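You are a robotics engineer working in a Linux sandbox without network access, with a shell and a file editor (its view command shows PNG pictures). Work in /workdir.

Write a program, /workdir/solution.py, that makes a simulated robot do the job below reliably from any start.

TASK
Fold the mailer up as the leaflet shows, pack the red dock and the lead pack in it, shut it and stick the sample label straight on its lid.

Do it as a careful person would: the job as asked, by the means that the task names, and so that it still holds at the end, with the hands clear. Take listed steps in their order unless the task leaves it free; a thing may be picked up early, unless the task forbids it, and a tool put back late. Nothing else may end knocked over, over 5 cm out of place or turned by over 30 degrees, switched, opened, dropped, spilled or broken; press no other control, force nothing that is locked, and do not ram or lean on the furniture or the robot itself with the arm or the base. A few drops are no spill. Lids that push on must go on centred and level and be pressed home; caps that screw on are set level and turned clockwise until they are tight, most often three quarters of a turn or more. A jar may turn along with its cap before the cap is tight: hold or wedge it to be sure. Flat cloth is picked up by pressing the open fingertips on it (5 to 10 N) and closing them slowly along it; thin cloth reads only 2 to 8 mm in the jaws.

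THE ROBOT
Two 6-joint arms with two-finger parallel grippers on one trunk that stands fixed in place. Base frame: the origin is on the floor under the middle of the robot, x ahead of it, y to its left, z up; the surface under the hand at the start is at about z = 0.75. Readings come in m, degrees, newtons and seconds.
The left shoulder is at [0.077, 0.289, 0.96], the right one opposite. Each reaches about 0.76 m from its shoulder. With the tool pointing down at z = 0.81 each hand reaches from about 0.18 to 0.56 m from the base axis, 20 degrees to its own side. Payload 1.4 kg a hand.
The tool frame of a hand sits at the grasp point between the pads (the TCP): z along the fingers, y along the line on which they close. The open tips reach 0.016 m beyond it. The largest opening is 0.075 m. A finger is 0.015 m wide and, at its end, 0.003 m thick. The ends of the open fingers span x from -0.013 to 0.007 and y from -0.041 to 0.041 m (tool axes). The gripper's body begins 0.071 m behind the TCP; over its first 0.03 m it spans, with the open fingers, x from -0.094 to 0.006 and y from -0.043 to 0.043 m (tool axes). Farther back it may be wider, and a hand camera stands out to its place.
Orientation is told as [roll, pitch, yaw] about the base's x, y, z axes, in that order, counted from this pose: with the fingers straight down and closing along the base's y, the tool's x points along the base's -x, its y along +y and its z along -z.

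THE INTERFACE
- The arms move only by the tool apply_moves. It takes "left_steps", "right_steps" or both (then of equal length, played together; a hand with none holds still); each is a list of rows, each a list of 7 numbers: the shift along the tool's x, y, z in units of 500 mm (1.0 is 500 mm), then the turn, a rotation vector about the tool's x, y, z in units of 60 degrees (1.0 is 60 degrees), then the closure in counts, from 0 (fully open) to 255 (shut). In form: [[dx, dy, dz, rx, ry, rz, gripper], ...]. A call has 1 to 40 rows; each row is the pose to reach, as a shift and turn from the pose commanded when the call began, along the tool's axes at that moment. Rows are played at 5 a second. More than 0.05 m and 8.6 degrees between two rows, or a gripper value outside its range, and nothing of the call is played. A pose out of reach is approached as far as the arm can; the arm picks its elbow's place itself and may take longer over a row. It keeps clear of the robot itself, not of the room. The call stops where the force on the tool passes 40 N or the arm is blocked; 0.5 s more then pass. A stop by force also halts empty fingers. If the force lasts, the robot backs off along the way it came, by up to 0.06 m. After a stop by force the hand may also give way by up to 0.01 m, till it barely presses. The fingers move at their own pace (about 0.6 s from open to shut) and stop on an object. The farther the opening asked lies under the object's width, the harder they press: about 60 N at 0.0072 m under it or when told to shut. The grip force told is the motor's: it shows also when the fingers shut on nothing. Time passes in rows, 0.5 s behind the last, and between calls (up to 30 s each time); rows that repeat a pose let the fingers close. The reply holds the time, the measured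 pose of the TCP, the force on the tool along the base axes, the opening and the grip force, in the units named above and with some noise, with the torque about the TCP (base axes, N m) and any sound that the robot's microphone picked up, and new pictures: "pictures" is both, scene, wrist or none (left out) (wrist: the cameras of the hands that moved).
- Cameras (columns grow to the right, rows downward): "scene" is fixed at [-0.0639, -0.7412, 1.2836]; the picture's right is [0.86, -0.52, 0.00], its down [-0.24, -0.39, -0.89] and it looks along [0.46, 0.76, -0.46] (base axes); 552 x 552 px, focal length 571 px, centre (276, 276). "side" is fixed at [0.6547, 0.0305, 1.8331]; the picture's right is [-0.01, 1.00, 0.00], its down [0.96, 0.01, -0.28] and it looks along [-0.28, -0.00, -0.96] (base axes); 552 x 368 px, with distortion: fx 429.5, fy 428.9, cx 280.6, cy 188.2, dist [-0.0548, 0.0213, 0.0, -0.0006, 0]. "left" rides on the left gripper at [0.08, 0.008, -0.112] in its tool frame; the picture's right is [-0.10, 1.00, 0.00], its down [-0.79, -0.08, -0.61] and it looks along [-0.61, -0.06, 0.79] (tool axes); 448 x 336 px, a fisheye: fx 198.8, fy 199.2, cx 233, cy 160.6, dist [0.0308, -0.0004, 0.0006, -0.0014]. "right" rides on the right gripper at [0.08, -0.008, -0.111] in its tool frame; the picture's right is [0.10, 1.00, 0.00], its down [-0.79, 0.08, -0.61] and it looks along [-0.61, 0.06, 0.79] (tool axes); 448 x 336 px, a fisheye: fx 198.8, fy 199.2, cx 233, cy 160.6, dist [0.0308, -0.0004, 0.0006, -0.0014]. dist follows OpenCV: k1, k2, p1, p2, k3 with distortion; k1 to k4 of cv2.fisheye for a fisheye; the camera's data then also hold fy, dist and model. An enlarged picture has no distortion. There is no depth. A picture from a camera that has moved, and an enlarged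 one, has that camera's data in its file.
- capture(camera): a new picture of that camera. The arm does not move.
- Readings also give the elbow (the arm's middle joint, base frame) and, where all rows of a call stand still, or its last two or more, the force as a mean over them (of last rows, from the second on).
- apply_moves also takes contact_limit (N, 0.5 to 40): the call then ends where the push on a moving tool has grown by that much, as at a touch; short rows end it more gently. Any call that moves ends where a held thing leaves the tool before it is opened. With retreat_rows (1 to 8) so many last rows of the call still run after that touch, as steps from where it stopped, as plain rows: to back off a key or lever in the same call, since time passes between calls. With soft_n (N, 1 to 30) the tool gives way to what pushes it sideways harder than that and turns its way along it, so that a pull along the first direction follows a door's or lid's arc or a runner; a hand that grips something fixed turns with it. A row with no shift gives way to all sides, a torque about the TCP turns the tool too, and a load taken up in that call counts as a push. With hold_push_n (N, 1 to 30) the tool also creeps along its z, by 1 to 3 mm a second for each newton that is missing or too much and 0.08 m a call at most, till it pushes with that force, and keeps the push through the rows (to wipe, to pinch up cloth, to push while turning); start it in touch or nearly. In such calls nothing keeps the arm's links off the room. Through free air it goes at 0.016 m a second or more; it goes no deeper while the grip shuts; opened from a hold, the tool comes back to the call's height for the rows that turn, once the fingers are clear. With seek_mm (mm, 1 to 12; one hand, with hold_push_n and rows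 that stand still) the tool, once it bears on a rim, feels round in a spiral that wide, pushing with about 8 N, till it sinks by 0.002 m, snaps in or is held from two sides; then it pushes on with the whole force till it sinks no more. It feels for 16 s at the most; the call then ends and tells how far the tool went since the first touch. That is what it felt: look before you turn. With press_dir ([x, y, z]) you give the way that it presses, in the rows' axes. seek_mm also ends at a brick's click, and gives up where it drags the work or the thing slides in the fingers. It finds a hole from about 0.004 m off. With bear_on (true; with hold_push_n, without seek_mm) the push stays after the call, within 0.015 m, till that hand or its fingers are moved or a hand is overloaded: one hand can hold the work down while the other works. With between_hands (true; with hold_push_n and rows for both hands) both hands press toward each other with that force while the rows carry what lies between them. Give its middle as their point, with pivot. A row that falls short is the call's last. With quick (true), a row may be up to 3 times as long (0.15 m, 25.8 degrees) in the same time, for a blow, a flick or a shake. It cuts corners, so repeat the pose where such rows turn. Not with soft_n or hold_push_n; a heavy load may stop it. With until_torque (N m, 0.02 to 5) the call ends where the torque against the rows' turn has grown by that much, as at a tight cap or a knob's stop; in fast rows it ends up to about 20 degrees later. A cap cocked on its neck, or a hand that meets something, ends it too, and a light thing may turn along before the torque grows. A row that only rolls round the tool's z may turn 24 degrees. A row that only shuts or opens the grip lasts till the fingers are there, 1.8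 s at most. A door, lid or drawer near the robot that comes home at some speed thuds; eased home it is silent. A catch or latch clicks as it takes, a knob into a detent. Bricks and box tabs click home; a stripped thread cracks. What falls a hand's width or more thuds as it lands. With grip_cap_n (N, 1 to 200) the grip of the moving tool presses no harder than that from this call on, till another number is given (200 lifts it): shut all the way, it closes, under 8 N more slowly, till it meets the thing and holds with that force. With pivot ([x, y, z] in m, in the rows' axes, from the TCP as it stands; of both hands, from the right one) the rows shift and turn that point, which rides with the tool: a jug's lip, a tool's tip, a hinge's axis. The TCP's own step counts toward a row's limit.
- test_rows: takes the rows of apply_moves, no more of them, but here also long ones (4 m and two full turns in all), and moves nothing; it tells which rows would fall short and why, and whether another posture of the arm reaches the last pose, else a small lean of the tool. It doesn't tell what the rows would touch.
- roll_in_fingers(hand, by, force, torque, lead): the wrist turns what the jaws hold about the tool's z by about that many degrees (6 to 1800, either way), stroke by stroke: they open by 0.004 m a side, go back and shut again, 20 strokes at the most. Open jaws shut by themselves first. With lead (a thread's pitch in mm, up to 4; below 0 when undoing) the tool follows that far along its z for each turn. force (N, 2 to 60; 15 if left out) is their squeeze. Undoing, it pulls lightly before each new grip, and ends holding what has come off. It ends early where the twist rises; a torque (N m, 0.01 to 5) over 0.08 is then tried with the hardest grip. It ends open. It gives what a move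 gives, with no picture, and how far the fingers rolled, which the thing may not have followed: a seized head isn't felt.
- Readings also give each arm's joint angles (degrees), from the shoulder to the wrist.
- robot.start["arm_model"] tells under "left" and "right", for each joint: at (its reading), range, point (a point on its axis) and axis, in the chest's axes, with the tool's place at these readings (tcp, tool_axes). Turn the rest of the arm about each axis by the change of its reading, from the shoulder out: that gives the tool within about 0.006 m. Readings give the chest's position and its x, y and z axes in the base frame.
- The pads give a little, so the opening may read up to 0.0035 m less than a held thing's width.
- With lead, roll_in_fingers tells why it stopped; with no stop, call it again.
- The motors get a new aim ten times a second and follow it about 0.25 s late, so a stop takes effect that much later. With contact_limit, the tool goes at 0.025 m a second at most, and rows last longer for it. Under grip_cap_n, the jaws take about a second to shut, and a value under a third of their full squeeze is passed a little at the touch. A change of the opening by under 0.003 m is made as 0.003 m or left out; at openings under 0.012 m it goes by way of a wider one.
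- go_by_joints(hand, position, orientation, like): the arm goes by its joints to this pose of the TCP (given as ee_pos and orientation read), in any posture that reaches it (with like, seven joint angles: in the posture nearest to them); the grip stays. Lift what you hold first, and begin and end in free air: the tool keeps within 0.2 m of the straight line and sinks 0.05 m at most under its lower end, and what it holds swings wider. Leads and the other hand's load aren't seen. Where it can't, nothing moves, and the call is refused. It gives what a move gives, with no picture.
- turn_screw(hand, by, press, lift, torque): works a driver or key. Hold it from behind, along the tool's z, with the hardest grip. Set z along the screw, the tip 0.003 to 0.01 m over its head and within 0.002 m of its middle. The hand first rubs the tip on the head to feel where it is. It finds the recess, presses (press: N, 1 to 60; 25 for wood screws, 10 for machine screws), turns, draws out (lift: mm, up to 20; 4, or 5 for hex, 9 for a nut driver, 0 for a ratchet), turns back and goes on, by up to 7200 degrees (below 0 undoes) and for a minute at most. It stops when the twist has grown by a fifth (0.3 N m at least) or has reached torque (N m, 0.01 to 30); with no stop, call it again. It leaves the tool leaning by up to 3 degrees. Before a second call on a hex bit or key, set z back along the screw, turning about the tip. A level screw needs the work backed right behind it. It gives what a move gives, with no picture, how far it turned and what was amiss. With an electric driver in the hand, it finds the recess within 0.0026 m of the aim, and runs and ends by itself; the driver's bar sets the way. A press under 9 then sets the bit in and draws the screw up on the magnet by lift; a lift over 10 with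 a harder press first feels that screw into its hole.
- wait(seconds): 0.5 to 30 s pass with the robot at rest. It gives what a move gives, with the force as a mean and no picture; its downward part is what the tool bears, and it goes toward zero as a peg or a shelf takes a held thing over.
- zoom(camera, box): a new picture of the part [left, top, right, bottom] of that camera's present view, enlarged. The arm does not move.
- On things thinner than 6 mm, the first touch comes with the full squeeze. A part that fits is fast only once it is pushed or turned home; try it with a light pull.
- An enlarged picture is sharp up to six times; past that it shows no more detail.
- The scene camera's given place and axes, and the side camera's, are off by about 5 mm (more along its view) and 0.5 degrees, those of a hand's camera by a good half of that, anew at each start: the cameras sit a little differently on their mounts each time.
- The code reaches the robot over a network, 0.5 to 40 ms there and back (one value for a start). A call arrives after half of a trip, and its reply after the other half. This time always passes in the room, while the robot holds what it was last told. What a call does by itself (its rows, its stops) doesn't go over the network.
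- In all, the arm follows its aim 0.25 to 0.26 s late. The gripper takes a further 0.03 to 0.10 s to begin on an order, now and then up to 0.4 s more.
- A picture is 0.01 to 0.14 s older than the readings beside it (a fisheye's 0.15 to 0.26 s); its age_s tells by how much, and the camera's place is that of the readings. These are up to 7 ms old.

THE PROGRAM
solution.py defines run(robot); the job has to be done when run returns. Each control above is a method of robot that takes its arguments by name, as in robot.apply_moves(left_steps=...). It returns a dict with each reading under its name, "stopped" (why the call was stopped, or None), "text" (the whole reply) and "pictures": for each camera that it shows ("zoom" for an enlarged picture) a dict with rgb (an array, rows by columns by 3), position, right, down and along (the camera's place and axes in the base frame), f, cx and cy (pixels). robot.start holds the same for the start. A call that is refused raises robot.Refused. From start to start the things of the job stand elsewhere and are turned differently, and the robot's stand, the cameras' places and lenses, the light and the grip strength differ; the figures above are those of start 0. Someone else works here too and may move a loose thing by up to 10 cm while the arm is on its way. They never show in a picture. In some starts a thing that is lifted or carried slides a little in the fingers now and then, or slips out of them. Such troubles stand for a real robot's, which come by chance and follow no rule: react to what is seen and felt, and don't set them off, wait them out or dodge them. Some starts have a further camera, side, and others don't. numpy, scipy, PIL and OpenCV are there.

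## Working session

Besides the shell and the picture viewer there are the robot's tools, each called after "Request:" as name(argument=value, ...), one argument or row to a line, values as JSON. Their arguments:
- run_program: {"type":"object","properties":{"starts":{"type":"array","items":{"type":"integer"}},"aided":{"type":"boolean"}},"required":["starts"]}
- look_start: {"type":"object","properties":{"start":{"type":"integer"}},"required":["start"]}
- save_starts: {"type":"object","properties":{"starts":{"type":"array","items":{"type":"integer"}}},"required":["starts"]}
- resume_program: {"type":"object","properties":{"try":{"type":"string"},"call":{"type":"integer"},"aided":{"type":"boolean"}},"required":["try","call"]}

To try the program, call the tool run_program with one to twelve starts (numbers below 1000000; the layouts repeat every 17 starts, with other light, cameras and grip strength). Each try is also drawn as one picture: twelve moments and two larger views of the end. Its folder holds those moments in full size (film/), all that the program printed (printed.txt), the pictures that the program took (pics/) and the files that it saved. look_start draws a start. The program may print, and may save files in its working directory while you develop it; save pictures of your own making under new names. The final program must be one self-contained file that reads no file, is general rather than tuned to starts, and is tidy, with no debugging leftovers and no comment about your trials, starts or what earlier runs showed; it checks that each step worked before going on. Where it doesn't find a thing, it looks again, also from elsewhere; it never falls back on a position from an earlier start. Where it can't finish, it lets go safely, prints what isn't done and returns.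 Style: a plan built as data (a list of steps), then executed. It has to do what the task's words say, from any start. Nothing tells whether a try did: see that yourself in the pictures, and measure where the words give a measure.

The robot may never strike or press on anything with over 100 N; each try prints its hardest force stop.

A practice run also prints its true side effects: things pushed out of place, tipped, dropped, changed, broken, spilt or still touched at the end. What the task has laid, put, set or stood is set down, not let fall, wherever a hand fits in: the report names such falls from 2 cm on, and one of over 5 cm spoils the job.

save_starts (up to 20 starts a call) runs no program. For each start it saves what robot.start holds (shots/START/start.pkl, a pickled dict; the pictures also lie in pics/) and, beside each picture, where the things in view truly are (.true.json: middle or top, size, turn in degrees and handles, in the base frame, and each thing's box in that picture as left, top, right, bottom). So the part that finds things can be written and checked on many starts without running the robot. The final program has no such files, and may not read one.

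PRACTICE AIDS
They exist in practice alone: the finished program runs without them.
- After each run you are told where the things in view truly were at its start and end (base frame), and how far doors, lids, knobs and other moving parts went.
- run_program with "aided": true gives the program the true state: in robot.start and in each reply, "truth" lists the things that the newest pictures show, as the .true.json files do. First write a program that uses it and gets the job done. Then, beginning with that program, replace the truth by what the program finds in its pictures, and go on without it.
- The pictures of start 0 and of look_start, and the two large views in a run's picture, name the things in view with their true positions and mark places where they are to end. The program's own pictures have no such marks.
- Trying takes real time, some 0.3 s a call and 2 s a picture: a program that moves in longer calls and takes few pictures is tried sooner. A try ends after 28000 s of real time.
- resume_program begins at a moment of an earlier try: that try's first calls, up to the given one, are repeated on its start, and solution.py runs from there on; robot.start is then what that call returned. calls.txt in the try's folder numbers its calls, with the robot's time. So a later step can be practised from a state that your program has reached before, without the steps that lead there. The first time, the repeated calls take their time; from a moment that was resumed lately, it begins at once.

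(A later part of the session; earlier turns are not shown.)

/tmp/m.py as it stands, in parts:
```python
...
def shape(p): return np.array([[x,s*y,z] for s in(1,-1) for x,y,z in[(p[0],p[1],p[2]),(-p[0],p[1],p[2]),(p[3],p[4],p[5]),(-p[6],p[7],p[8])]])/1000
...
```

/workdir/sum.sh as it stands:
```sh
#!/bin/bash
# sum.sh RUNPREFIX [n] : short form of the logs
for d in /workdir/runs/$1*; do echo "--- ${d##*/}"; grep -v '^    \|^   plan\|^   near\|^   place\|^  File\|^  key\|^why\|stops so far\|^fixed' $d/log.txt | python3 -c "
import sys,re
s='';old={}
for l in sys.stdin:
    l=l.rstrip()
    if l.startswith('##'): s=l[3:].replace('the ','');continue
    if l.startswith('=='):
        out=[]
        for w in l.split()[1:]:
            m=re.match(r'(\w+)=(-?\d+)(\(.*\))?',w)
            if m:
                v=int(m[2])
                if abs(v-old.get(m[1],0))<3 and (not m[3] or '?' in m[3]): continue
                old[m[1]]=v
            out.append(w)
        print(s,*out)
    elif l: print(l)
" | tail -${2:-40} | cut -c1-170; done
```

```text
truly, at the start (base frame, m): mailer middle [0.376, 0.038, 0.751], turned -108.0 degrees; red dock middle [0.389, -0.326, 0.778], turned 6.0 degrees; mailer inside top [0.38, 0.037, 0.752], turned -108.0 degrees; lead pack middle [0.385, -0.233, 0.764], turned 0.0 degrees; sample label middle [0.297, 0.415, 0.825], turned -99.0 degrees; mailer left front ear middle [0.331, 0.159, 0.751], turned to -0.0 degrees (shut 90.0, open 0.0); mailer front wall middle [0.298, 0.064, 0.751], turned to 0.0 degrees (shut 90.0, open 0.0); mailer left outer wall middle [0.412, 0.145, 0.751], turned to -0.0 degrees (shut 90.0, open 0.0); mailer right inner wall middle [0.32, -0.134, 0.751], turned to -0.0 degrees (shut 90.0, open 0.0); mailer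 left wall top middle [0.423, 0.178, 0.751], turned to -0.0 degrees (shut 90.0, open 0.0); mailer right wall top middle [0.33, -0.102, 0.751], turned to -0.0 degrees (shut 90.0, open 0.0); mailer left inner wall middle [0.433, 0.21, 0.751], turned to -0.0 degrees (shut 90.0, open 0.0); mailer right outer wall middle [0.341, -0.069, 0.751], turned to -0.0 degrees (shut 90.0, open 0.0); mailer right front ear middle [0.268, -0.032, 0.751], turned to -0.0 degrees (shut 90.0, open 0.0); sample tray middle [0.387, -0.281, 0.756], turned 3.0 degrees; mailer left back ear middle [0.485, 0.108, 0.751], turned to 0.0 degrees (shut 90.0, open 0.0)
truly, at the end (base frame, m): mailer middle [0.385, 0.084, 0.751], turned -108.0 degrees; red dock middle [0.401, 0.108, 0.776], turned 71.0 degrees; mailer inside top [0.388, 0.082, 0.752], turned -108.0 degrees; lead pack middle [0.381, 0.06, 0.762], turned -109.0 degrees; sample label middle [0.376, 0.068, 0.814], turned -108.0 degrees; mailer right wall top middle [0.36, 0.009, 0.815], turned to 91.2 degrees (shut 90.0, open 0.0); mailer lid middle [0.385, 0.084, 0.813], turned to 91.2 degrees (shut 90.0, open 0.0); mailer right outer wall middle [0.359, 0.007, 0.783], turned to 89.6 degrees (shut 90.0, open 0.0); mailer right lid wing middle [0.363, 0.016, 0.789], turned to 94.3 degrees (shut 90.0, open 0.0); mailer right back ear middle [0.387, 0.0, 0.781], turned to 89.5 degrees (shut 90.0, open 0.0); mailer right inner wall middle [0.361, 0.012, 0.784], turned to 88.1 degrees (shut 90.0, open 0.0); mailer right front ear middle [0.332, 0.018, 0.782], turned to 89.5 degrees (shut 90.0, open 0.0); mailer left wall top middle [0.409, 0.158, 0.815], turned to 94.9 degrees (shut 90.0, open 0.0); mailer back wall middle [0.432, 0.068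, 0.783], turned to 91.1 degrees (shut 90.0, open 0.0); mailer left lid wing middle [0.407, 0.149, 0.789], turned to 97.8 degrees (shut 90.0, open 0.0); mailer tuck flap middle [0.338, 0.099, 0.782], turned to 88.4 degrees (shut 90.0, open 0.0)
truly, parts that move: mailer left front ear turns from 90 (shut) to 0 (open) degrees: -0 at the start, -52.6 to 147.8 on the way, 89.5 at the end; mailer front wall turns from 90 (shut) to 0 (open) degrees: 0 at the start, 0 to 156.1 on the way, 89.3 at the end; mailer left outer wall turns from 90 (shut) to 0 (open) degrees: -0 at the start, -0 to 90.4 on the way, 89.6 at the end; mailer right inner wall turns from 90 (shut) to 0 (open) degrees: -0 at the start, -0.2 to 139.6 on the way, 88.1 at the end; mailer left wall top turns from 90 (shut) to 0 (open) degrees: -0 at the start, -0 to 96.2 on the way, 94.9 at the end; mailer right wall top turns from 90 (shut) to 0 (open) degrees: -0 at the start, -0.2 to 91.5 on the way, 91.2 at the end; mailer left inner wall turns from 90 (shut) to 0 (open) degrees: -0 at the start, -0 to 130.3 on the way, 84.4 at the end; mailer right outer wall turns from 90 (shut) to 0 (open) degrees: -0 at the start, -0 to 90.4 on the way, 89.6 at the end

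start 56: the program ran to its end; ended at 845 s after 518 calls; force stops 0; side effects: sample tray was pushed out of place; picture: runs/081_start56/film.png
truly, at the start (base frame, m): mailer middle [0.398, 0.147, 0.751], turned -76.0 degrees; red dock middle [0.532, -0.17, 0.779], turned -2.0 degrees; mailer inside top [0.402, 0.148, 0.752], turned -76.0 degrees; lead pack middle [0.539, -0.077, 0.765], turned -8.0 degrees; sample label middle [0.276, 0.476, 0.825], turned -60.0 degrees; mailer left wall top middle [0.364, 0.29, 0.751], turned to -0.0 degrees (shut 90.0, open 0.0); mailer left inner wall middle [0.356, 0.322, 0.751], turned to -0.0 degrees (shut 90.0, open 0.0); mailer left outer wall middle [0.372, 0.256, 0.751], turned to -0.0 degrees (shut 90.0, open 0.0); mailer left front ear middle [0.296, 0.225, 0.751], turned to -0.0 degrees (shut 90.0, open 0.0); mailer left back ear middle [0.454, 0.264, 0.751], turned to -0.0 degrees (shut 90.0, open 0.0); mailer front wall middle [0.318, 0.127, 0.751], turned to -0.0 degrees (shut 90.0, open 0.0); label feeder middle [0.313, 0.498, 0.787], turned -60.0 degrees; mailer back wall middle [0.479, 0.166, 0.751], turned to 0.0 degrees (shut 90.0, open 0.0); mailer left lid wing middle [0.536, 0.279, 0.751], turned to 0.0 degrees (shut 90.0, open 0.0); mailer lid middle [0.559, 0.186, 0.751], turned to 0.0 degrees (shut 90.0, open 0.0); mailer right front ear middle [0.343, 0.03, 0.751], turned to -0.0 degrees (shut 90.0, open 0.0)
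truly, at the end (base frame, m): mailer middle [0.399, 0.019, 0.751], turned -89.0 degrees; red dock middle [0.513, -0.194, 0.779], turned 20.0 degrees; mailer inside top [0.403, 0.019, 0.752], turned -89.0 degrees; lead pack middle [0.487, -0.12, 0.765], turned 20.0 degrees; sample label middle [0.276, 0.476, 0.825], turned -60.0 degrees; mailer left wall top middle [0.398, 0.097, 0.815], turned to 89.7 degrees (shut 90.0, open 0.0); mailer right lid wing middle [0.489, -0.068, 0.855], turned to 47.4 degrees (shut 90.0, open 0.0); mailer left outer wall middle [0.398, 0.1, 0.783], turned to 89.6 degrees (shut 90.0, open 0.0); mailer left lid wing middle [0.494, 0.117, 0.84], turned to 0.2 degrees (shut 90.0, open 0.0); mailer left front ear middle [0.37, 0.097, 0.781], turned to 89.5 degrees (shut 90.0, open 0.0); mailer left inner wall middle [0.398, 0.095, 0.784], turned to 89.6 degrees (shut 90.0, open 0.0); mailer right front ear middle [0.372, -0.061, 0.781], turned to 87.5 degrees (shut 90.0, open 0.0); mailer right inner wall middle [0.402, -0.162, 0.751], turned to 5.4 degrees (shut 90.0, open 0.0); mailer right wall top middle [0.402, -0.129, 0.751], turned to -4.8 degrees (shut 90.0, open 0.0); mailer left back ear middle [0.427, 0.098, 0.782], turned to 89.4 degrees (shut 90.0, open 0.0); mailer right back ear middle [0.43, -0.06, 0.782], turned to 87.1 degrees (shut 90.0, open 0.0)
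truly, parts that move: mailer left wall top turns from 90 (shut) to 0 (open) degrees: -0 at the start, -0.2 to 89.9 on the way, 89.7 at the end; mailer left inner wall turns from 90 (shut) to 0 (open) degrees: -0 at the start, -0.1 to 128.7 on the way, 89.6 at the end; mailer left outer wall turns from 90 (shut) to 0 (open) degrees: -0 at the start, -0 to 91.3 on the way, 89.6 at the end; mailer left front ear turns from 90 (shut) to 0 (open) degrees: -0 at the start, -12.9 to 154.2 on the way, 89.5 at the end; mailer left back ear turns from 90 (shut) to 0 (open) degrees: -0 at the start, -27.7 to 147.2 on the way, 89.4 at the end; mailer front wall turns from 90 (shut) to 0 (open) degrees: -0 at the start, -0 to 144.4 on the way, 91 at the end; mailer back wall turns from 90 (shut) to 0 (open) degrees: 0 at the start, -0.1 to 150 on the way, 88.2 at the end; mailer left lid wing turns from 90 (shut) to 0 (open) degrees: 0 at the start, 0 to 0.2 on the way, 0.2 at the end

start 57: the program ran to its end; ended at 809 s after 505 calls; force stops 0; side effects: sample tray was pushed out of place; picture: runs/081_start57/film.png
truly, at the start (base frame, m): mailer middle [0.363, 0.039, 0.751], turned -59.0 degrees; red dock middle [0.366, -0.193, 0.778], turned -153.0 degrees; mailer inside top [0.366, 0.041, 0.752], turned -59.0 degrees; lead pack middle [0.404, -0.278, 0.764], turned -159.0 degrees; sample label middle [0.334, 0.44, 0.825], turned -112.0 degrees; mailer left wall top middle [0.287, 0.166, 0.751], turned to -0.0 degrees (shut 90.0, open 0.0); mailer left outer wall middle [0.304, 0.136, 0.751], turned to -0.0 degrees (shut 90.0, open 0.0); mailer left inner wall middle [0.27, 0.195, 0.751], turned to -0.0 degrees (shut 90.0, open 0.0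); mailer left back ear middle [0.38, 0.168, 0.751], turned to 0.0 degrees (shut 90.0, open 0.0); mailer left front ear middle [0.241, 0.084, 0.751], turned to -0.0 degrees (shut 90.0, open 0.0); mailer back wall middle [0.434, 0.082, 0.751], turned to -0.0 degrees (shut 90.0, open 0.0); mailer left lid wing middle [0.455, 0.207, 0.751], turned to 0.0 degrees (shut 90.0, open 0.0); mailer front wall middle [0.292, -0.003, 0.751], turned to 0.0 degrees (shut 90.0, open 0.0); mailer right front ear middle [0.345, -0.089, 0.751], turned to -0.0 degrees (shut 90.0, open 0.0); sample tray middle [0.384, -0.235, 0.756], turned -156.0 degrees; mailer lid middle [0.504, 0.124, 0.751], turned to -0.0 degrees (shut 90.0, open 0.0)
truly, at the end (base frame, m): mailer middle [0.457, 0.022, 0.751], turned -79.0 degrees; red dock middle [0.418, -0.25, 0.778], turned -177.0 degrees; mailer inside top [0.461, 0.023, 0.752], turned -79.0 degrees; lead pack middle [0.418, -0.342, 0.764], turned 177.0 degrees; sample label middle [0.334, 0.44, 0.825], turned -112.0 degrees; mailer left wall top middle [0.442, 0.099, 0.815], turned to 93.2 degrees (shut 90.0, open 0.0); mailer left lid wing middle [0.532, 0.132, 0.847], turned to 29.1 degrees (shut 90.0, open 0.0); mailer right front ear middle [0.444, -0.06, 0.781], turned to 90.4 degrees (shut 90.0, open 0.0); mailer left outer wall middle [0.442, 0.101, 0.783], turned to 89.6 degrees (shut 90.0, open 0.0); mailer left inner wall middle [0.443, 0.096, 0.784], turned to 86.2 degrees (shut 90.0, open 0.0); mailer left back ear middle [0.471, 0.105, 0.782], turned to 89.4 degrees (shut 90.0, open 0.0); mailer right wall top middle [0.485, -0.123, 0.751], turned to -0.0 degrees (shut 90.0, open 0.0); mailer right inner wall middle [0.492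, -0.156, 0.751], turned to -0.1 degrees (shut 90.0, open 0.0); mailer left front ear middle [0.414, 0.094, 0.781], turned to 89.5 degrees (shut 90.0, open 0.0); mailer right back ear middle [0.501, -0.05, 0.782], turned to 88.8 degrees (shut 90.0, open 0.0); mailer right outer wall middle [0.479, -0.089, 0.751], turned to 0.2 degrees (shut 90.0, open 0.0)
truly, parts that move: mailer left wall top turns from 90 (shut) to 0 (open) degrees: -0 at the start, -0.6 to 93.3 on the way, 93.2 at the end; mailer left outer wall turns from 90 (shut) to 0 (open) degrees: -0 at the start, -0 to 90.4 on the way, 89.6 at the end; mailer left inner wall turns from 90 (shut) to 0 (open) degrees: -0 at the start, -0 to 118.3 on the way, 86.2 at the end; mailer left back ear turns from 90 (shut) to 0 (open) degrees: 0 at the start, -50.6 to 162.2 on the way, 89.4 at the end; mailer left front ear turns from 90 (shut) to 0 (open) degrees: -0 at the start, -27.7 to 148.1 on the way, 89.5 at the end; mailer back wall turns from 90 (shut) to 0 (open) degrees: -0 at the start, -0 to 155.6 on the way, 88 at the end; mailer left lid wing turns from 90 (shut) to 0 (open) degrees: 0 at the start, 0 to 63.3 on the way, 29.1 at the end; mailer front wall turns from 90 (shut) to 0 (open) degrees: 0 at the start, 0 to 150.1 on the way, 90.7 at the end
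```

```bash
cd /workdir; ./sum.sh 081_start47 26 | cut -c1-120; ./sum.sh 081_start49 22; ./sum.sh 081_start51 14;  ./sum.sh 081_start52 32
```

```text
--- 081_start47
   find dock 3.7
   inside dock [  7.2 -80.8] -25.1
   find dock 1.5
   close [  82.8 -202.3] 44.9
TROUBLE the dock is not where it was
pack dock @590 t1005 q0.78/1 WR=95(92) M 368 -4 -1
   find pack 1.0
   inside pack [  9.5 -28.8] 179.2
   find dock 3.4
   inside dock [394.9  70.4] -173.1
TROUBLE no hand gets at the dock
pack dock @598 t1014 q0.77/1 M 368 -5 -1
   find pack 0.9
   inside pack [  8.9 -27.5] 178.9
   find dock 3.2
   inside dock [  -1.6 -280.4] -55.1
   find dock 0.2
   close [ 14.6 -11.3] 74.9
TROUBLE the dock is not where it was
pack dock @610 t1027 q0.76/1 M 368 -5 -1
   find pack 1.0
   inside pack [ 10.  -28.4] 179.0
   find dock 3.5
   inside dock [  8.9 -78.9] -23.1
Traceback (most recent call last):
<run_path>.Trouble: could not pack the dock
--- 081_start49
raise front wall @113 t163 q0.52/1 M 342 81 16
TROUBLE the right hand lost its way
raise front wall @130 t189 q0.51/1 M 339 81 16
TROUBLE the right hand lost its way
raise front wall @148 t215 q0.50/1 M 340 82 16
TROUBLE the right hand lost its way
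raise front wall @166 t242 q0.50/1 M 341 79 16
TROUBLE the right hand lost its way
raise front wall @184 t268 q0.50/1 M 341 81 16
TROUBLE the right hand lost its way
raise front wall @201 t294 q0.52/1 M 342 79 16
raise front wall @222 t325 q0.50/1 M 340 82 16
TROUBLE the mailer is not as it was
raise front wall @232 t343 q0.52/1 M 341 80 16
TROUBLE the mailer is not as it was
raise front wall @242 t362 q0.51/1 M 340 81 16
TROUBLE the right hand lost its way
raise front wall @259 t388 q0.52/1 M 342 78 16
TROUBLE the right hand lost its way
raise front wall @276 t414 q0.49/1 M 341 80 16
Traceback (most recent call last):
<run_path>.Trouble: could not raise the front wall
--- 081_start51
roll in left wall @353 t603 q0.74/1 back=90 BEL=90 IL=90(86) lid=-55 OL=90 TL=90(94) M 411 7 7
kink right flap @370 t627 q0.77/1 BER=92(90) IL=90(86) IR=28 TL=90(94) M 411 5 8
roll in right wall @380 t652 q0.78/1 IL=90(86) TL=90(94) M 397 -1 1
roll in right wall @390 t679 q0.78/1 IL=90(86) TL=90(94) M 394 5 -1
TROUBLE there is no room for both hands
roll in right wall @395 t690 q0.80/1 BER=92(90) IL=90(86) TL=90(94) M 394 5 -1
TROUBLE there is no room for both hands
roll in right wall @400 t701 q0.80/1 IL=90(86) TL=90(94) WL=42(39) M 394 6 -1
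TROUBLE there is no room for both hands
roll in right wall @405 t712 q0.79/1 IL=90(86) TL=90(94) M 394 5 -1
TROUBLE there is no room for both hands
roll in right wall @410 t722 q0.79/1 BER=92(90) IL=90(86) TL=90(94) M 394 5 -1
Traceback (most recent call last):
<run_path>.Trouble: could not roll in the right wall
--- 081_start52
   find pack 1.1
   inside pack [  6.9 -23.4] 0.0
   find dock 0.5
   inside dock [ 8.5 25. ] -2.7
stand lid up @544 t923 q0.69/1 IL=90(84) lid=8 TL=90(95) WR=93(96) M 506 -34 -23
shut lid @565 t954 q0.80/1 IL=90(84) lid=81(91?) TL=90(95) tuck=90 WL=90(97) WR=90(96) M 512 -36 -23
   find dock 3.8
shut lid @586 t986 q0.77/1 IL=90(84) lid=91 TL=90(95) WL=90(97) WR=90(96) M 526 -42 -24
   find dock 3.8
   find label 1.3
   close [-1.8 -0.8] 0.8
   label fits [0.55 0.92 0.94 0.94]
   label fits [0.55 0.96 0.97 0.97 0.97]
   label [ 3.2  6.3 -4.3 -0.1  0.1 -0.1]
TROUBLE there is no room for the left hand
stick label on @608 t1016 q0.71/1 WR=90(96) M 525 -42 -24
   label fits [0.55]
   label fits [0.55]
TROUBLE there is no room for the left hand
stick label on @616 t1023 q0.71/1 WR=90(96) M 525 -42 -24
   label fits [0.55]
   label fits [0.55]
TROUBLE there is no room for the left hand
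stick label on @624 t1030 q0.70/1 WR=90(96) M 525 -42 -25
   label fits [0.55]
   label fits [0.55]
TROUBLE there is no room for the left hand
stick label on @632 t1037 q0.69/1 WR=90(96) M 525 -43 -25
   label fits [0.55]
   label fits [0.55]
Traceback (most recent call last):
<run_path>.Trouble: could not stick the label on
```

```bash
cd /workdir && cat src/g_zsurvey.py; ./sum.sh 081_start47 60 | head -36 | cut -c1-120 | tail -24; ./sum.sh 081_start49 60 | head -14
```

```text
# ---------------------------------------------------------------- the other things
# Each has a frame on the bench, with x along its long side.
def tier(length, width, z):
    return np.array([[x * length / 2, y * width / 2, z] for x in (-1, 1) for y in (-1, 1)]) / 1000


def greens(rgb):
    return [(rgb[..., 1] > 1.3 * rgb[..., 0]) & (rgb[..., 1] > 1.1 * rgb[..., 2])]


def reds(rgb):
    return [rgb[..., 0] > level * rgb[..., 1:].max(-1) + 5 for level in (1.25, 1.55, 1.9)]


def whites(rgb):
    return [(rgb.min(-1) > level) & (rgb.min(-1) > 0.72 * rgb.max(-1)) for level in (70, 100, 130, 160, 195)]


def tint(view, T, xs, ys, z):
    return view.colours(view.project(apply(T, [mm(x, y, z) for x in xs for y in ys]))).mean(0) + 1


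def lacks_stripe(view, T):
    """The pack's top is white but for a deep blue end."""
    _, green, blue = tint(view, T, (-32, -18), (-9, 0, 9), 23) / tint(view, T, (-8, 20), (-12, 12), 23)
    return 0.005 * max(1.55 - blue / green, 0)


def off_feeder(view, T):
    """The label lies on a dark feeder, and the end with the bar code stands out, toward the worker."""
    bars, gap_in_text, feeder = (tint(view, T, xs, range(-16, 17, 2), 75).sum() for xs in ((-23, -20, -17), (17, 20, 23), (52, 60, 68)))
    return 0.001 * (bars > gap_in_text) + (feeder > 0.5 * gap_in_text or T[:2, 0] @ T[:2, 3] < 0)


# The corners of each thing, and the looks that it may have: an outline in some colours, and what speaks against it.
SHAPES = {'tray': np.r_[tier(196, 106, 0), tier(196, 106, 12)], 'pack': np.r_[tier(70, 36, 3), tier(70, 36, 23)],
          'dock': np.r_[tier(60, 40, 9), tier(55, 30, 43)[:2], tier(55, 29, 52)[2:]], 'label': tier(80, 60, 75)}
LOOKS = {'tray': [(SHAPES['tray'], greens, lambda *_: -0.002)], 'dock': [(SHAPES['dock'], reds, lambda *_: -0.001)],
         'pack': [(tier(49, 36, 23) + mm(10.5, 0, 0), whites, lacks_stripe), (tier(70, 36, 22), whites, lambda *_: 0.0018)],
         'label': [(SHAPES['label'], whites, off_feeder)]}


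def outlines(mask):
    mask = cv2.morphologyEx(cv2.morphologyEx(np.uint8(mask), cv2.MORPH_CLOSE, np.ones((3, 3))), cv2.MORPH_OPEN, np.ones((3, 3)))
    return [c[:, 0] for c in cv2.findContours(mask, cv2.RETR_EXTERNAL, cv2.CHAIN_APPROX_NONE)[0] if len(c) > 40]


def fit_outline(view, outline, corners):
    """The place of a convex thing that would show that outline, and the misfit (m)."""
    eye, rays = view.T[:3, 3], view.rays(outline[::len(outline) // 80 + 1]) @ view.T[:3, :3].T
    middle = view.on_plane(outline.mean(0), TABLE_Z + corners[:, 2].mean())
    if not (-0.1 < middle[0] < 0.85 and abs(middle[1]) < 0.8) or rays[:, 2].max() > -0.15:
        return None, 1.0
    across, distance = pointing(middle - eye, view.T[:3, 0]), norm(middle - eye)

    def flat(rays):
        rays = rays @ across
        return distance * rays[:, :2] / rays[:, 2:]

    def placed(x):
        return flat_pose(*x) @ shift(-corners.mean(0) * [1, 1, 0])

    def hull(x):
        return ConvexHull(flat(apply(placed(x), corners) - eye))

    def misfit(x):
        sides = hull(x).equations
        return (seen @ sides[:, :2].T + sides[:, 2]).max(1) + 0.5 * distance / view.f[0]
    seen = flat(rays)
    if not 0.6 < cv2.contourArea(np.float32(1000 * seen)) / 1e6 / hull([*middle[:2], 45]).volume < 1.6:
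        return None, 1.0
    firsts = sorted(([*middle[:2], yaw] for yaw in range(-180, 180, 24)), key=lambda x: np.minimum(abs(misfit(x)), 0.008).mean())
    fit = min((least_squares(misfit, x, x_scale=[1, 1, 1500], loss='cauchy', f_scale=0.001, max_nfev=12) for x in firsts[:3]), key=lambda fit: fit.cost)
    return placed(fit.x), np.minimum(abs(fit.fun), 0.005).mean()


def find_thing(clues, name):
    """Where the pictures show a thing best, or None."""
    found = [(0.0038, None)]
    for c in clues:
        for corners, masks, doubt in LOOKS[name]:
            for outline in (outline for mask in masks(c.view.smooth) for outline in outlines(mask & (c.maps[..., 2] > 0))):
                T, misfit = fit_outline(c.view, outline, corners)
                if T is not None:
                    found += [(misfit + norm(T[:3, 3] - c.view.T[:3, 3]) / c.view.f[0] + doubt(c.view, place), place)
                              for place in (T, T @ turn_about(corners.mean(0), EZ, 180))]
    log('   find', name, round(min(f[0] for f in found) * 1e3, 1))  # DEV
    return min(found, key=lambda f: f[0])[1]


def note_thing(room, name, T):
    """The arms keep off the room beside the robot that lies farther out than the feeder: it is not looked at."""
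    room.places[name] = T
    length, width, height = SHAPES[name].max(0)
    room.things[name] = block(T, 2 * length + 0.004, 2 * width + 0.004, 0, height + 0.003)
    if name == 'label':
        room.things['feeder'] = block(T @ shift(mm(43, 0, 0)), 0.118, 0.12, 0, 0.075)
        room.unseen = block(shift([T[0, 3] - 0.65, max(T[1, 3] + 0.12, 0.375) + 0.5, 0]), 1, 1, 0, 2)


def map_bench(room, clues):
    """How far each spot of the bench lies from its edge and from all that stands on it."""
    grid = BENCH_CORNER + BENCH_CELL * np.stack(np.meshgrid(np.arange(120), np.arange(200), [0], indexing='ij'), -1)[:, :, 0]
    _, bench, clear, *_ = np.stack([c.at(c.view.project(grid)) for c in clues], 1)
    under = slab_distances(PANEL_SLABS @ inv(all_poses(room.M, room.folds)), grid).min(0) < 0.012
    free = cv2.morphologyEx(np.uint8((bench * clear).any(0) | under), cv2.MORPH_OPEN, np.ones((3, 3)))
    labels = cv2.connectedComponents(free)[1]
    free, within = labels == np.median(labels[under]), np.zeros_like(free)
    cv2.fillConvexPoly(within, cv2.convexHull(np.argwhere(free.T)), 1)
    free = cv2.morphologyEx(within & (free | ~clear.any(0)), cv2.MORPH_CLOSE, np.ones((5, 5)))
    room.bench = BENCH_CELL * (cv2.distanceTransform(free, cv2.DIST_L2, 3) - cv2.distanceTransform(1 - free, cv2.DIST_L2, 3))


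def overview(rig, swing=0):
    """Pictures of the whole bench from both raised hands and from the fixed cameras."""
    for arm in rig.arms.values():
        rig.travel(arm, home_pose(arm) @ pose(rot(EZ, swing * arm.s), np.zeros(3)), OPEN)
        rig.calm(arm)
    views = [rig.hand_view(arm) for arm in rig.arms.values()]
    for camera, known in rig.fixed.items():
        views.append(View(rig.call('capture', camera=camera)['pictures'][camera]))
        views[-1].T = known.T
    return [clues_of(rig, view) for view in views]


def survey(rig):
    if rig.room.M is None:
        return
    room, clues = rig.room, overview(rig, 25) + overview(rig, -15)
    for name in SHAPES:
        if name not in room.packed and (T := find_thing(clues, name)) is not None:
            note_thing(room, name, T)
    map_bench(room, clues)


def located(rig, name):
    """Where a thing is, after a new look round if that is not known."""
    if name not in rig.room.places:
        survey(rig)
    if name not in rig.room.places:
        raise Trouble('the %s is not to be seen' % name)
    return rig.room.places[name]


def forget(room, name):
    room.places.pop(name, None)
    room.things.pop(name, None)


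def found_again(room, clues, name, expected):
    """A thing's exact place in close pictures, if that is about where it was expected."""
    if (T := find_thing(clues, name)) is None:
        forget(room, name)
        raise Trouble('the %s is gone' % name)
    T = T @ flat_pose(0, 0, 180 * (T[:3, 0] @ expected[:3, 0] < 0), 0)
    log('   close', ((inv(expected) @ T)[:2, 3] * 1e3).round(1), yaw_of(inv(expected) @ T).round(1))  # DEV
    note_thing(room, name, T)
    if max(np.divide(gap(T, expected), (0.02, 20))) > 1:
        raise Trouble('the %s is not where it was' % name)
    return T


def nearest_arm(rig, T):
    return min(rig.arms.values(), key=lambda arm: norm(T[:3, 3] - CHAIN[arm.hand][0][0]))
pack pack @550 t955 q0.79/1 WR=95(92) M 369 -4 -1
   find pack 0.9
   inside pack [  9.1 -29.8] 178.9
   find dock 3.8
   inside dock [393.   69.3] -174.9
TROUBLE no hand gets at the dock
pack dock @558 t963 q0.78/1 WR=94(92) M 368 -4 -1
   find pack 1.1
   inside pack [  9.6 -28.8] 178.9
   find dock 3.2
   inside dock [ 8.7 72.6] 19.9
   find dock 3.3
   close [143.6 354.6] 1.6
TROUBLE the dock is not where it was
pack dock @570 t984 q0.77/1 WR=95(92) M 368 -4 -1
   find pack 1.0
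   inside pack [  9.7 -28.6] 178.9
   find dock 3.4
   inside dock [393.5  70.6] -174.5
TROUBLE no hand gets at the dock
pack dock @578 t992 q0.78/1 WR=95(92) M 368 -4 -1
   find pack 1.1
   inside pack [  9.6 -29. ] 179.0
   find dock 3.7
--- 081_start49
blank 0.54
cal 12 2 4.013684642919107 [np.int64(0), np.int64(0)]
   find tray 3.8
   find pack 3.8
   find dock 1.6
   find label 2.8
   ! 54 left hand out of reach, approached as far as the arm can: row 1 (row 1: the arm would meet the other arm; short by 0.01 m and 1.0 degrees)
   ! 58 left hand out of reach, approached as far as the arm can: row 5 (row 5: the arm would meet the other arm; short by 0.014 m and 0.0 degrees)
TROUBLE a move fell short: out of reach
raise front wall @66 t91 q0.50/1 front=4 M 342 80 16
TROUBLE the right hand lost its way
raise front wall @85 t118 q0.52/1 M 339 80 16
TROUBLE the mailer is not as it was
```

```bash
cd /workdir && cat src/g_acalib.py; sed -n 70,138p src/d_blank.py; head -12 runs/081_start49/log.txt | cut -c1-200; ls runs/081_start49/pics | head -30 | tr '\n' ' '; cat exp/lib.py
```

```text
# ---------------------------------------------------------------- calibration on the flat blank
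TIP_BOX = (170, 105, 296, 199)
TIP_CORNERS = np.array([mm(5.5, -38.8, -0.3), mm(5.5, 38.8, -0.3)])


def fingertip_pixels(view):
    """The two open fingertips, dark against the card, or None."""
    red = view.smooth[..., 0]
    h, w = red.shape
    dark = (red < 0.5 * np.percentile(red[:h // 3], 50)) & ~is_bench(view.smooth)
    count, labels = cv2.connectedComponents(cv2.morphologyEx(dark.astype(np.uint8), cv2.MORPH_OPEN, np.ones((3, 3))))
    fingers = np.isin(labels, np.setdiff1d(labels[-5], [0]))
    tips = []
    for half in (np.arange(w) < w / 2, np.arange(w) >= w / 2):
        v, u = np.nonzero(fingers & half)
        if len(v) < 500:
            return None
        tip = np.array([u[v < v.min() + 4].mean(), v.min() - 0.5])
        if not is_card(view.colours(tip + np.array([[0, -6.], [-7, -4], [7, -4]]))).all():
            return None
        tips.append(tip)
    return np.array(tips)


def fit_arms(rig, sightings, tips, M):
    """Fits joint offsets, camera mounts and the blank's pose to what the hands saw of the blank."""
    spread = np.r_[np.radians([1.5, 2, 2, 4, 4, 2]), np.radians([0.5] * 3), [0.005] * 3]

    def unpack(x):
        for k, arm in enumerate(rig.arms.values()):
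            y = x[3 + 12 * k:15 + 12 * k] * spread
            arm.offset, arm.mount = y[:6], pose(rv(y[6:9]), y[9:])
        return M @ flat_pose(0.03 * x[0], 0.03 * x[1], 3 * x[2], 0)

    def misfit(x):
        blank, r = unpack(x), [x]
        for arm, q, lean, camera, on_blank, weight in sightings:
            seen, model = blank @ on_blank @ inv(camera) @ inv(arm.mount), arm.true_pose(q, lean)
            r += [weight * (seen - model)[:3, 3] / 0.0013, weight * log_rot(seen[:3, :3].T @ model[:3, :3]) / np.radians(0.25)]
        for arm, camera, rays in tips:
            r.append((unit(apply(inv(arm.mount @ camera), TIP_CORNERS)) - rays).ravel() / 0.001)
        return np.concatenate(r)
    fit = least_squares(misfit, np.zeros(27), loss='soft_l1', f_scale=2, max_nfev=15)
    return unpack(fit.x), misfit(fit.x)


def sighting(arm, view, M, weight=1.0):
    T = camera_from_blank(view, M)
    if T is None:
        return []
    camera = inv(arm.told) @ view.told
    return [(arm, arm.q.copy(), arm.lean.copy(), camera, inv(M) @ T, weight)]


def home_pose(arm):
    return pose(tool_axes(0, 0, 15 * arm.s), [0.29, 0.28 * arm.s, 0.95])


CALIBRATION_POSES = [(40, 0, 100, 0, 0, 0), (20, 0, 55, 0, 0, 40), (-70, 0, 60, 10, -25, 70), (80, -30, 60, 0, -25, 20),
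                     (20, 130, 70, -35, -10, -20), (0, 80, 60, 20, -10, -40)]


def fixed_views(rig):
    """Pictures from the fixed cameras, with the hands out of their way."""
    for arm in rig.arms.values():
        rig.travel(arm, home_pose(arm))
    rig.flush()
    return {camera: View(rig.call('capture', camera=camera)['pictures'][camera]) for camera in rig.robot.start['pictures'] if camera not in SIDE}


def card_moved(before, after):
    was, now = before.smooth, after.smooth
    return (is_card(was) & is_bench(now)).sum() > 120 and (is_bench(was) & is_card(now)).sum() > 120


def calibrate(rig):
    """The hands look at the flat blank from several sides, which tells where it lies and how far the arms' readings are off."""
    before = fixed_views(rig)
    M, score = find_blank(list(before.values()))
    log('blank', round(score, 2))  # DEV
    sightings, tips = [], []
    for arm in rig.arms.values():
        s = arm.s
        for k, (x, y, z, roll, pitch, yaw) in enumerate(CALIBRATION_POSES):
            T = rig.free_pose(arm, M @ pose(tool_axes(-s * roll, pitch, -s * yaw), mm(x, s * y, z)))
            if T is None:
                continue
            rig.travel(arm, T)
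            rig.calm(arm)
            sightings += sighting(arm, rig.hand_view(arm), M)
            if k and not any(seen[0] is arm for seen in tips):
                view = rig.hand_view(arm, TIP_BOX)
                found = fingertip_pixels(view)
                if found is not None:
                    tips.append((arm, inv(arm.told) @ view.told, view.rays(found)))
            if k == 0:
                M, _ = fit_arms(rig, sightings, tips, M)
        rig.travel(arm, home_pose(arm))
    rig.fixed = fixed_views(rig)
    if len(sightings) < 4 or any(card_moved(before[camera], view) for camera, view in rig.fixed.items()):
        raise Trouble('the blank was not seen lying still')
    M, r = fit_arms(rig, sightings, tips, M)
    log('cal', len(sightings), len(tips), np.sqrt((r[27:] ** 2).mean()), [(is_card(before[c].smooth) & is_bench(v.smooth)).sum() for c, v in rig.fixed.items()])  # DEV
    rig.room.M, rig.room.folds = M, dict.fromkeys(NAMES[1:], 0.0)
    for view in rig.fixed.values():
        T = camera_from_blank(view, M, (14, 9, 6, 4, 3))
        log('fixed', T is not None)  # DEV
        view.T = view.T if T is None else T




def blank_rim():
    samples = np.concatenate([edge_samples(outline, 0.005) for _, _, _, outline in PANELS.values()])
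    beyond = np.round((samples[:, 0, :2] + 0.004 * samples[:, 2, :2]) / 0.001).astype(int) + 300
    return samples[blank_mask(0.001, 0.3)[beyond[:, 0], beyond[:, 1]] == 0]


RIM = blank_rim()


def find_blank(views):
    """Rough pose of the flat blank and how well it matches (1 at best)."""
    step = 0.005
    xs, ys = np.arange(-0.3, 1.2, step), np.arange(-0.9, 0.9, step)
    grid = np.stack(np.meshgrid(xs, ys, [TABLE_Z], indexing='ij'), -1)[:, :, 0]
    total, weight = np.zeros(grid.shape[:2]), np.zeros(grid.shape[:2])
    for view in views:
        uv = view.project(grid)
        rgb, seen = view.colours(uv), view.inside(uv)
        card, bench = is_card(rgb) & seen, is_bench(rgb) & seen
        total += card * 1.0 - bench
        weight += card | bench
    evidence = (total / np.maximum(weight, 1)).astype(np.float32)
    mask = blank_mask(step, 0.32).astype(np.float32)
    around = cv2.dilate(mask, cv2.getStructuringElement(cv2.MORPH_ELLIPSE, (13, 13))) - mask
    pattern, n = (mask / mask.sum() - around / around.sum()) / 2, len(mask) // 2
    best = (-1, None)
    for yaw in range(-120, 121, 3):
        turned = cv2.warpAffine(pattern, cv2.getRotationMatrix2D((n, n), yaw, 1), pattern.shape)
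        _, score, _, (j, i) = cv2.minMaxLoc(cv2.matchTemplate(evidence, turned, cv2.TM_CCORR))
        if score > best[0]:
            best = (score, flat_pose(xs[i + n], ys[j + n], yaw))
    return best[1], best[0]


def camera_from_blank(view, M, searches=(28, 20, 14, 9, 6, 4, 3)):
    """The camera's pose against the flat blank's rim, or None."""
    P, along, out = apply(M, RIM[:, 0]), RIM[:, 1] @ M[:3, :3].T, RIM[:, 2] @ M[:3, :3].T
    T = view.T.copy()
    for reach in searches:
        uv = view.project(P, T)
        normal = unit((view.project(P + 0.001 * along, T) - uv)[:, ::-1] * [-1, 1])
        normal *= np.sign(((view.project(P + 0.001 * out, T) - uv) * normal).sum(1))[:, None]
        s = np.arange(-reach - 3, reach + 3.1, 0.5)
        line = uv[:, None] + normal[:, None] * s[:, None]
        rgb = view.colours(line)
        drop = rgb[:, 5:-7, 0] - rgb[:, 7:-5, 0]
        rim = is_card(rgb[:, :-12]) & is_bench(rgb[:, 12:]) & view.inside(line[:, 6:-6], 4)
        k = np.where(rim, drop, -1).argmax(1)
        i = np.arange(len(k))
        good = rim[i, k] & (k > 0) & (k < drop.shape[1] - 1)
        if good.sum() < 50:
            return None
        i, k, normal = i[good], k[good], normal[good]
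        a, b, c = drop[i, k - 1], drop[i, k], drop[i, k + 1]
        found = uv[i] + normal * (s[k + 6] + 0.5 * np.clip(0.5 * (a - c) / (a - 2 * b + c - 1e-6), -1, 1))[:, None]

        def misfit(x):
            return ((view.project(P[i], T @ pose(rv(x[:3]), x[3:])) - found) * normal).sum(1)
        for _ in range(3):
            r = misfit(np.zeros(6))
            J = np.stack([(misfit(d) - r) / 1e-5 for d in 1e-5 * np.eye(6)], 1)
            w = 1 / (1 + (4 * r / reach) ** 2)
            x = -np.linalg.solve(J.T @ (J * w[:, None]) + np.diag([1e2] * 3 + [1e4] * 3), J.T @ (w * r))
            T = T @ pose(rv(x[:3]), x[3:])
    return T if np.median(np.abs(r)) < 0.5 else None


## find the blank
blank 0.54
cal 12 2 4.013684642919107 [np.int64(0), np.int64(0)]
fixed True
fixed True
   find tray 3.8
   find pack 3.8
   find dock 1.6
   find label 2.8
## raise the front wall
   plan left 0 0.14 [ 0.1  0.1  0.5 -0.  -0.5] 0.1 [ 1.4  0.6  0.8 -0.1 -1.3]
   near 0.46 [-0.5  1.3 -4.2] [ 0.6 -0.5 -0.3]
000_left.json 000_left.png 000_right.json 000_right.png 000_scene.json 000_scene.png 000_side.json 000_side.png 002_scene.json 002_scene.png 003_side.json 003_side.png 005_left.json 005_left.png 008_left.json 008_left.png 009_zoom.json 009_zoom.png 011_left.json 011_left.png 014_left.json 014_left.png 016_left.json 016_left.png 019_left.json 019_left.png 021_right.json 021_right.png 024_right.json 024_right.png import glob,pickle,json,os,time,sys
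for _f in sorted(glob.glob('/workdir/src/[a-x]_*.py')): exec(compile(open(_f).read(),_f,'exec'))
exec(open('/workdir/exp/dev.py').read())
def shot(i):
    s=pickle.load(open(f'/workdir/shots/{i}/start.pkl','rb'));T={}
    for f in glob.glob(f'/workdir/shots/{i}/pics/*.true.json'):
        for t in json.load(open(f))['things']: T[t['name']]=t
    return s,T
def load_dump(f):
    d=pickle.load(open(f,'rb'));views=[]
    for v in d['views']:
        V=View.__new__(View);V.__dict__=dict(v);V.smooth=cv2.GaussianBlur(V.rgb.astype(np.float32),(0,0),0.6);views.append(V)
    room=Room();room.__dict__.update(d['room']);return d,views,room
def overlay(V,M,folds,col=(0,255,0),k=2,im=None):
    im=cv2.resize(V.rgb,None,fx=k,fy=k,interpolation=cv2.INTER_CUBIC) if im is None else im
    for n,T in panel_poses(M,folds).items():
        o=PANELS[n][3];P=resample(np.r_[o,o[:1]],[6]*len(o));uv=(V.project(apply(T,P))+.5)*k-.5
        cv2.polylines(im,[np.int32(np.clip(uv,-3000,3000)*8)],True,col,1,cv2.LINE_AA,3)
    return im
def tile(ims,cols,name='a',h=None):
    h=h or ims[0].shape[0];ims=[cv2.resize(i,(i.shape[1]*h//i.shape[0],h),interpolation=cv2.INTER_AREA) for i in ims]
    rows=[np.hstack(ims[k:k+cols]) for k in range(0,len(ims),cols)];w=max(r.shape[1] for r in rows)
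    save('/workdir/v/'+name,np.vstack([np.pad(r,((0,0),(0,w-r.shape[1]),(0,0))) for r in rows]))
def pic(f):
    d=json.load(open(f[:-4]+'.json'));d['rgb']=cv2.imread(f)[...,::-1];return View(d)
def cal_clues(run,side=False):
    A=pickle.load(open('/workdir/runs/%s/auto.pkl'%run,'rb'));last=min(n for n in A if pickle.loads(A[n])[4]['M'] is not None)
    class R: start=shot(3)[0];Refused=Exception
    end,_=restore(R,'%s@%d'%(run,last));out=[]
    for f in sorted(glob.glob('/workdir/runs/%s/pics/*.png'%run)):
        n,cam=os.path.basename(f)[:-4].split('_');n=int(n)
        if 0<n<last and cam!='zoom' and (side or cam!='side'):
            rig,_=restore(R,'%s@%d'%(run,max(k for k in A if k<=n)));V=pic(f)
            for h,a in rig.arms.items(): a.offset,a.mount=end.arms[h].offset,end.arms[h].mount
            if cam in SIDE: a=rig.arms[cam];V.T=a.pose@a.mount@inv(a.told)@V.told
            else: V.T=end.fixed[cam].T
            out.append(clues_of(rig,V))
    return end,out
```

```bash
cd /workdir && cat src/c_cam.py | sed -n 45,74p; grep -h "^cal\|^blank" runs/081*/log.txt runs/074*/log.txt | paste - - | cut -c1-32 | tr '\n' ';'; echo; for d in runs/081* runs/074*; do grep -m4 "find" $d/log.txt | grep -v "##" | awk '{printf "%s ",$3}'; grep -m1 "find label" $d/log.txt | awk '{printf "%s; ",$3}'; done; rm -f v/a.png; python3 - <<'EOF'
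import cv2,numpy as np
d='/workdir/runs/081_start49/pics/'
ims=[cv2.imread(d+n+'.png') for n in('002_scene','003_side','005_left','008_left','021_right','024_right')]
ims=[cv2.resize(i,(i.shape[1]*300//i.shape[0],300)) for i in ims]
rows=[np.hstack(ims[:3]),np.hstack(ims[3:])];w=max(r.shape[1] for r in rows)
cv2.imwrite('/workdir/v/a.png',np.vstack([np.pad(r,((0,0),(0,w-r.shape[1]),(0,0))) for r in rows]))
EOF
```

```text
    def on_plane(self, uv, z):
        d = self.rays(uv) @ self.T[:3, :3].T
        return self.T[:3, 3] + d * ((z - self.T[2, 3]) / d[..., 2:])

    def inside(self, uv, margin=2):
        ok = ((uv > margin) & (uv < self.size - 1 - margin)).all(-1)
        if self.fisheye:
            ok &= np.linalg.norm(uv - self.size / 2, axis=-1) < 0.47 * self.size[0] - margin
        return ok

    def colours(self, uv):
        shape = uv.shape[:-1]
        at = [uv[..., 1].ravel(), uv[..., 0].ravel()]
        return np.stack([map_coordinates(self.smooth[..., k], at, order=1, mode='nearest') for k in range(3)], -1).reshape(shape + (3,))


def warmth(rgb):
    """About +0.2 on brown card, below 0 on the blue bench, near 0 on greys."""
    return (rgb[..., 0] - rgb[..., 2]) / (rgb.sum(-1) + 30)


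def is_card(rgb):
    r, g, b = rgb[..., 0], rgb[..., 1], rgb[..., 2]
    return (warmth(rgb) > 0.08) & (g > 0.6 * r) & (r > g) & (r > 45)


def is_bench(rgb):
    return (warmth(rgb) < -0.06) & (rgb[..., 2] > 0.85 * rgb[..., 1])


blank 0.88	cal 8 1 0.55436421721;blank 0.85	cal 12 2 0.6644346626;blank 0.78	cal 12 2 0.6455406298;blank 0.54	cal 12 2 4.0136846429;blank 0.79	blank 0.79;cal 7 2 4.377827030907955 [np.in;cal 12 2 0.7602137958725314 [np.;cal 12 2 0.8249818969548149 [np.;cal 12 2 0.674839552821579 [np.i;cal 12 2 0.6352191178869744 [np.;cal 12 2 0.6826628169096708 [np.;cal 12 2 0.5461417273831415 [np.;cal 12 2 0.7620057858110812 [np.;cal 12 2 0.7963184024549886 [np.;cal 12 2 0.8505714936408589 [np.;cal 12 2 0.6421935174185247 [np.;cal 12 2 0.6121280214313775 [np.;cal 12 2 0.6439436551472716 [np.;cal 12 2 0.6261296108572311 [np.;cal 12 2 0.6570751663048263 [np.;cal 12 2 0.5553952723604391 [np.;cal 12 2 0.7105898754685386 [np.;cal 12 2 0.5561647714153435 [np.;cal 12 2 0.6595175300504025 [np.;cal 12 2 0.5881488190416587 [np.;
3.8 3.0 1.4 2.8; 3.4 2.3 0.8 2.2; 3.8 1.9 1.1 3.3; 3.8 3.8 1.6 2.8; 3.8 3.8 3.8; 0.8 1.8 1.0 2.6; 1.6 2.2 1.2 3.0; 2.3 2.4 0.7 2.8; 2.2 2.2 1.3 2.3; 0.8 2.1 0.6 2.1; 3.8 3.8 0.9 2.3; 0.6 2.8 1.4 2.1; 0.7 2.0 1.1 2.6; 0.8 1.7 0.9 3.6; 0.9 1.5 0.6 2.9; 2.5 1.8 1.1 2.2; 0.4 2.6 0.9 2.2; 2.4 3.8 1.9 2.2; 1.7 1.8 0.8 2.3; 2.0 2.4 0.6 2.6; 1.2 1.7 0.9 2.5; 1.1 1.9 1.2 2.5; 2.2 2.3 0.8 2.4; 2.1 1.9 0.5 2.5; 
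```

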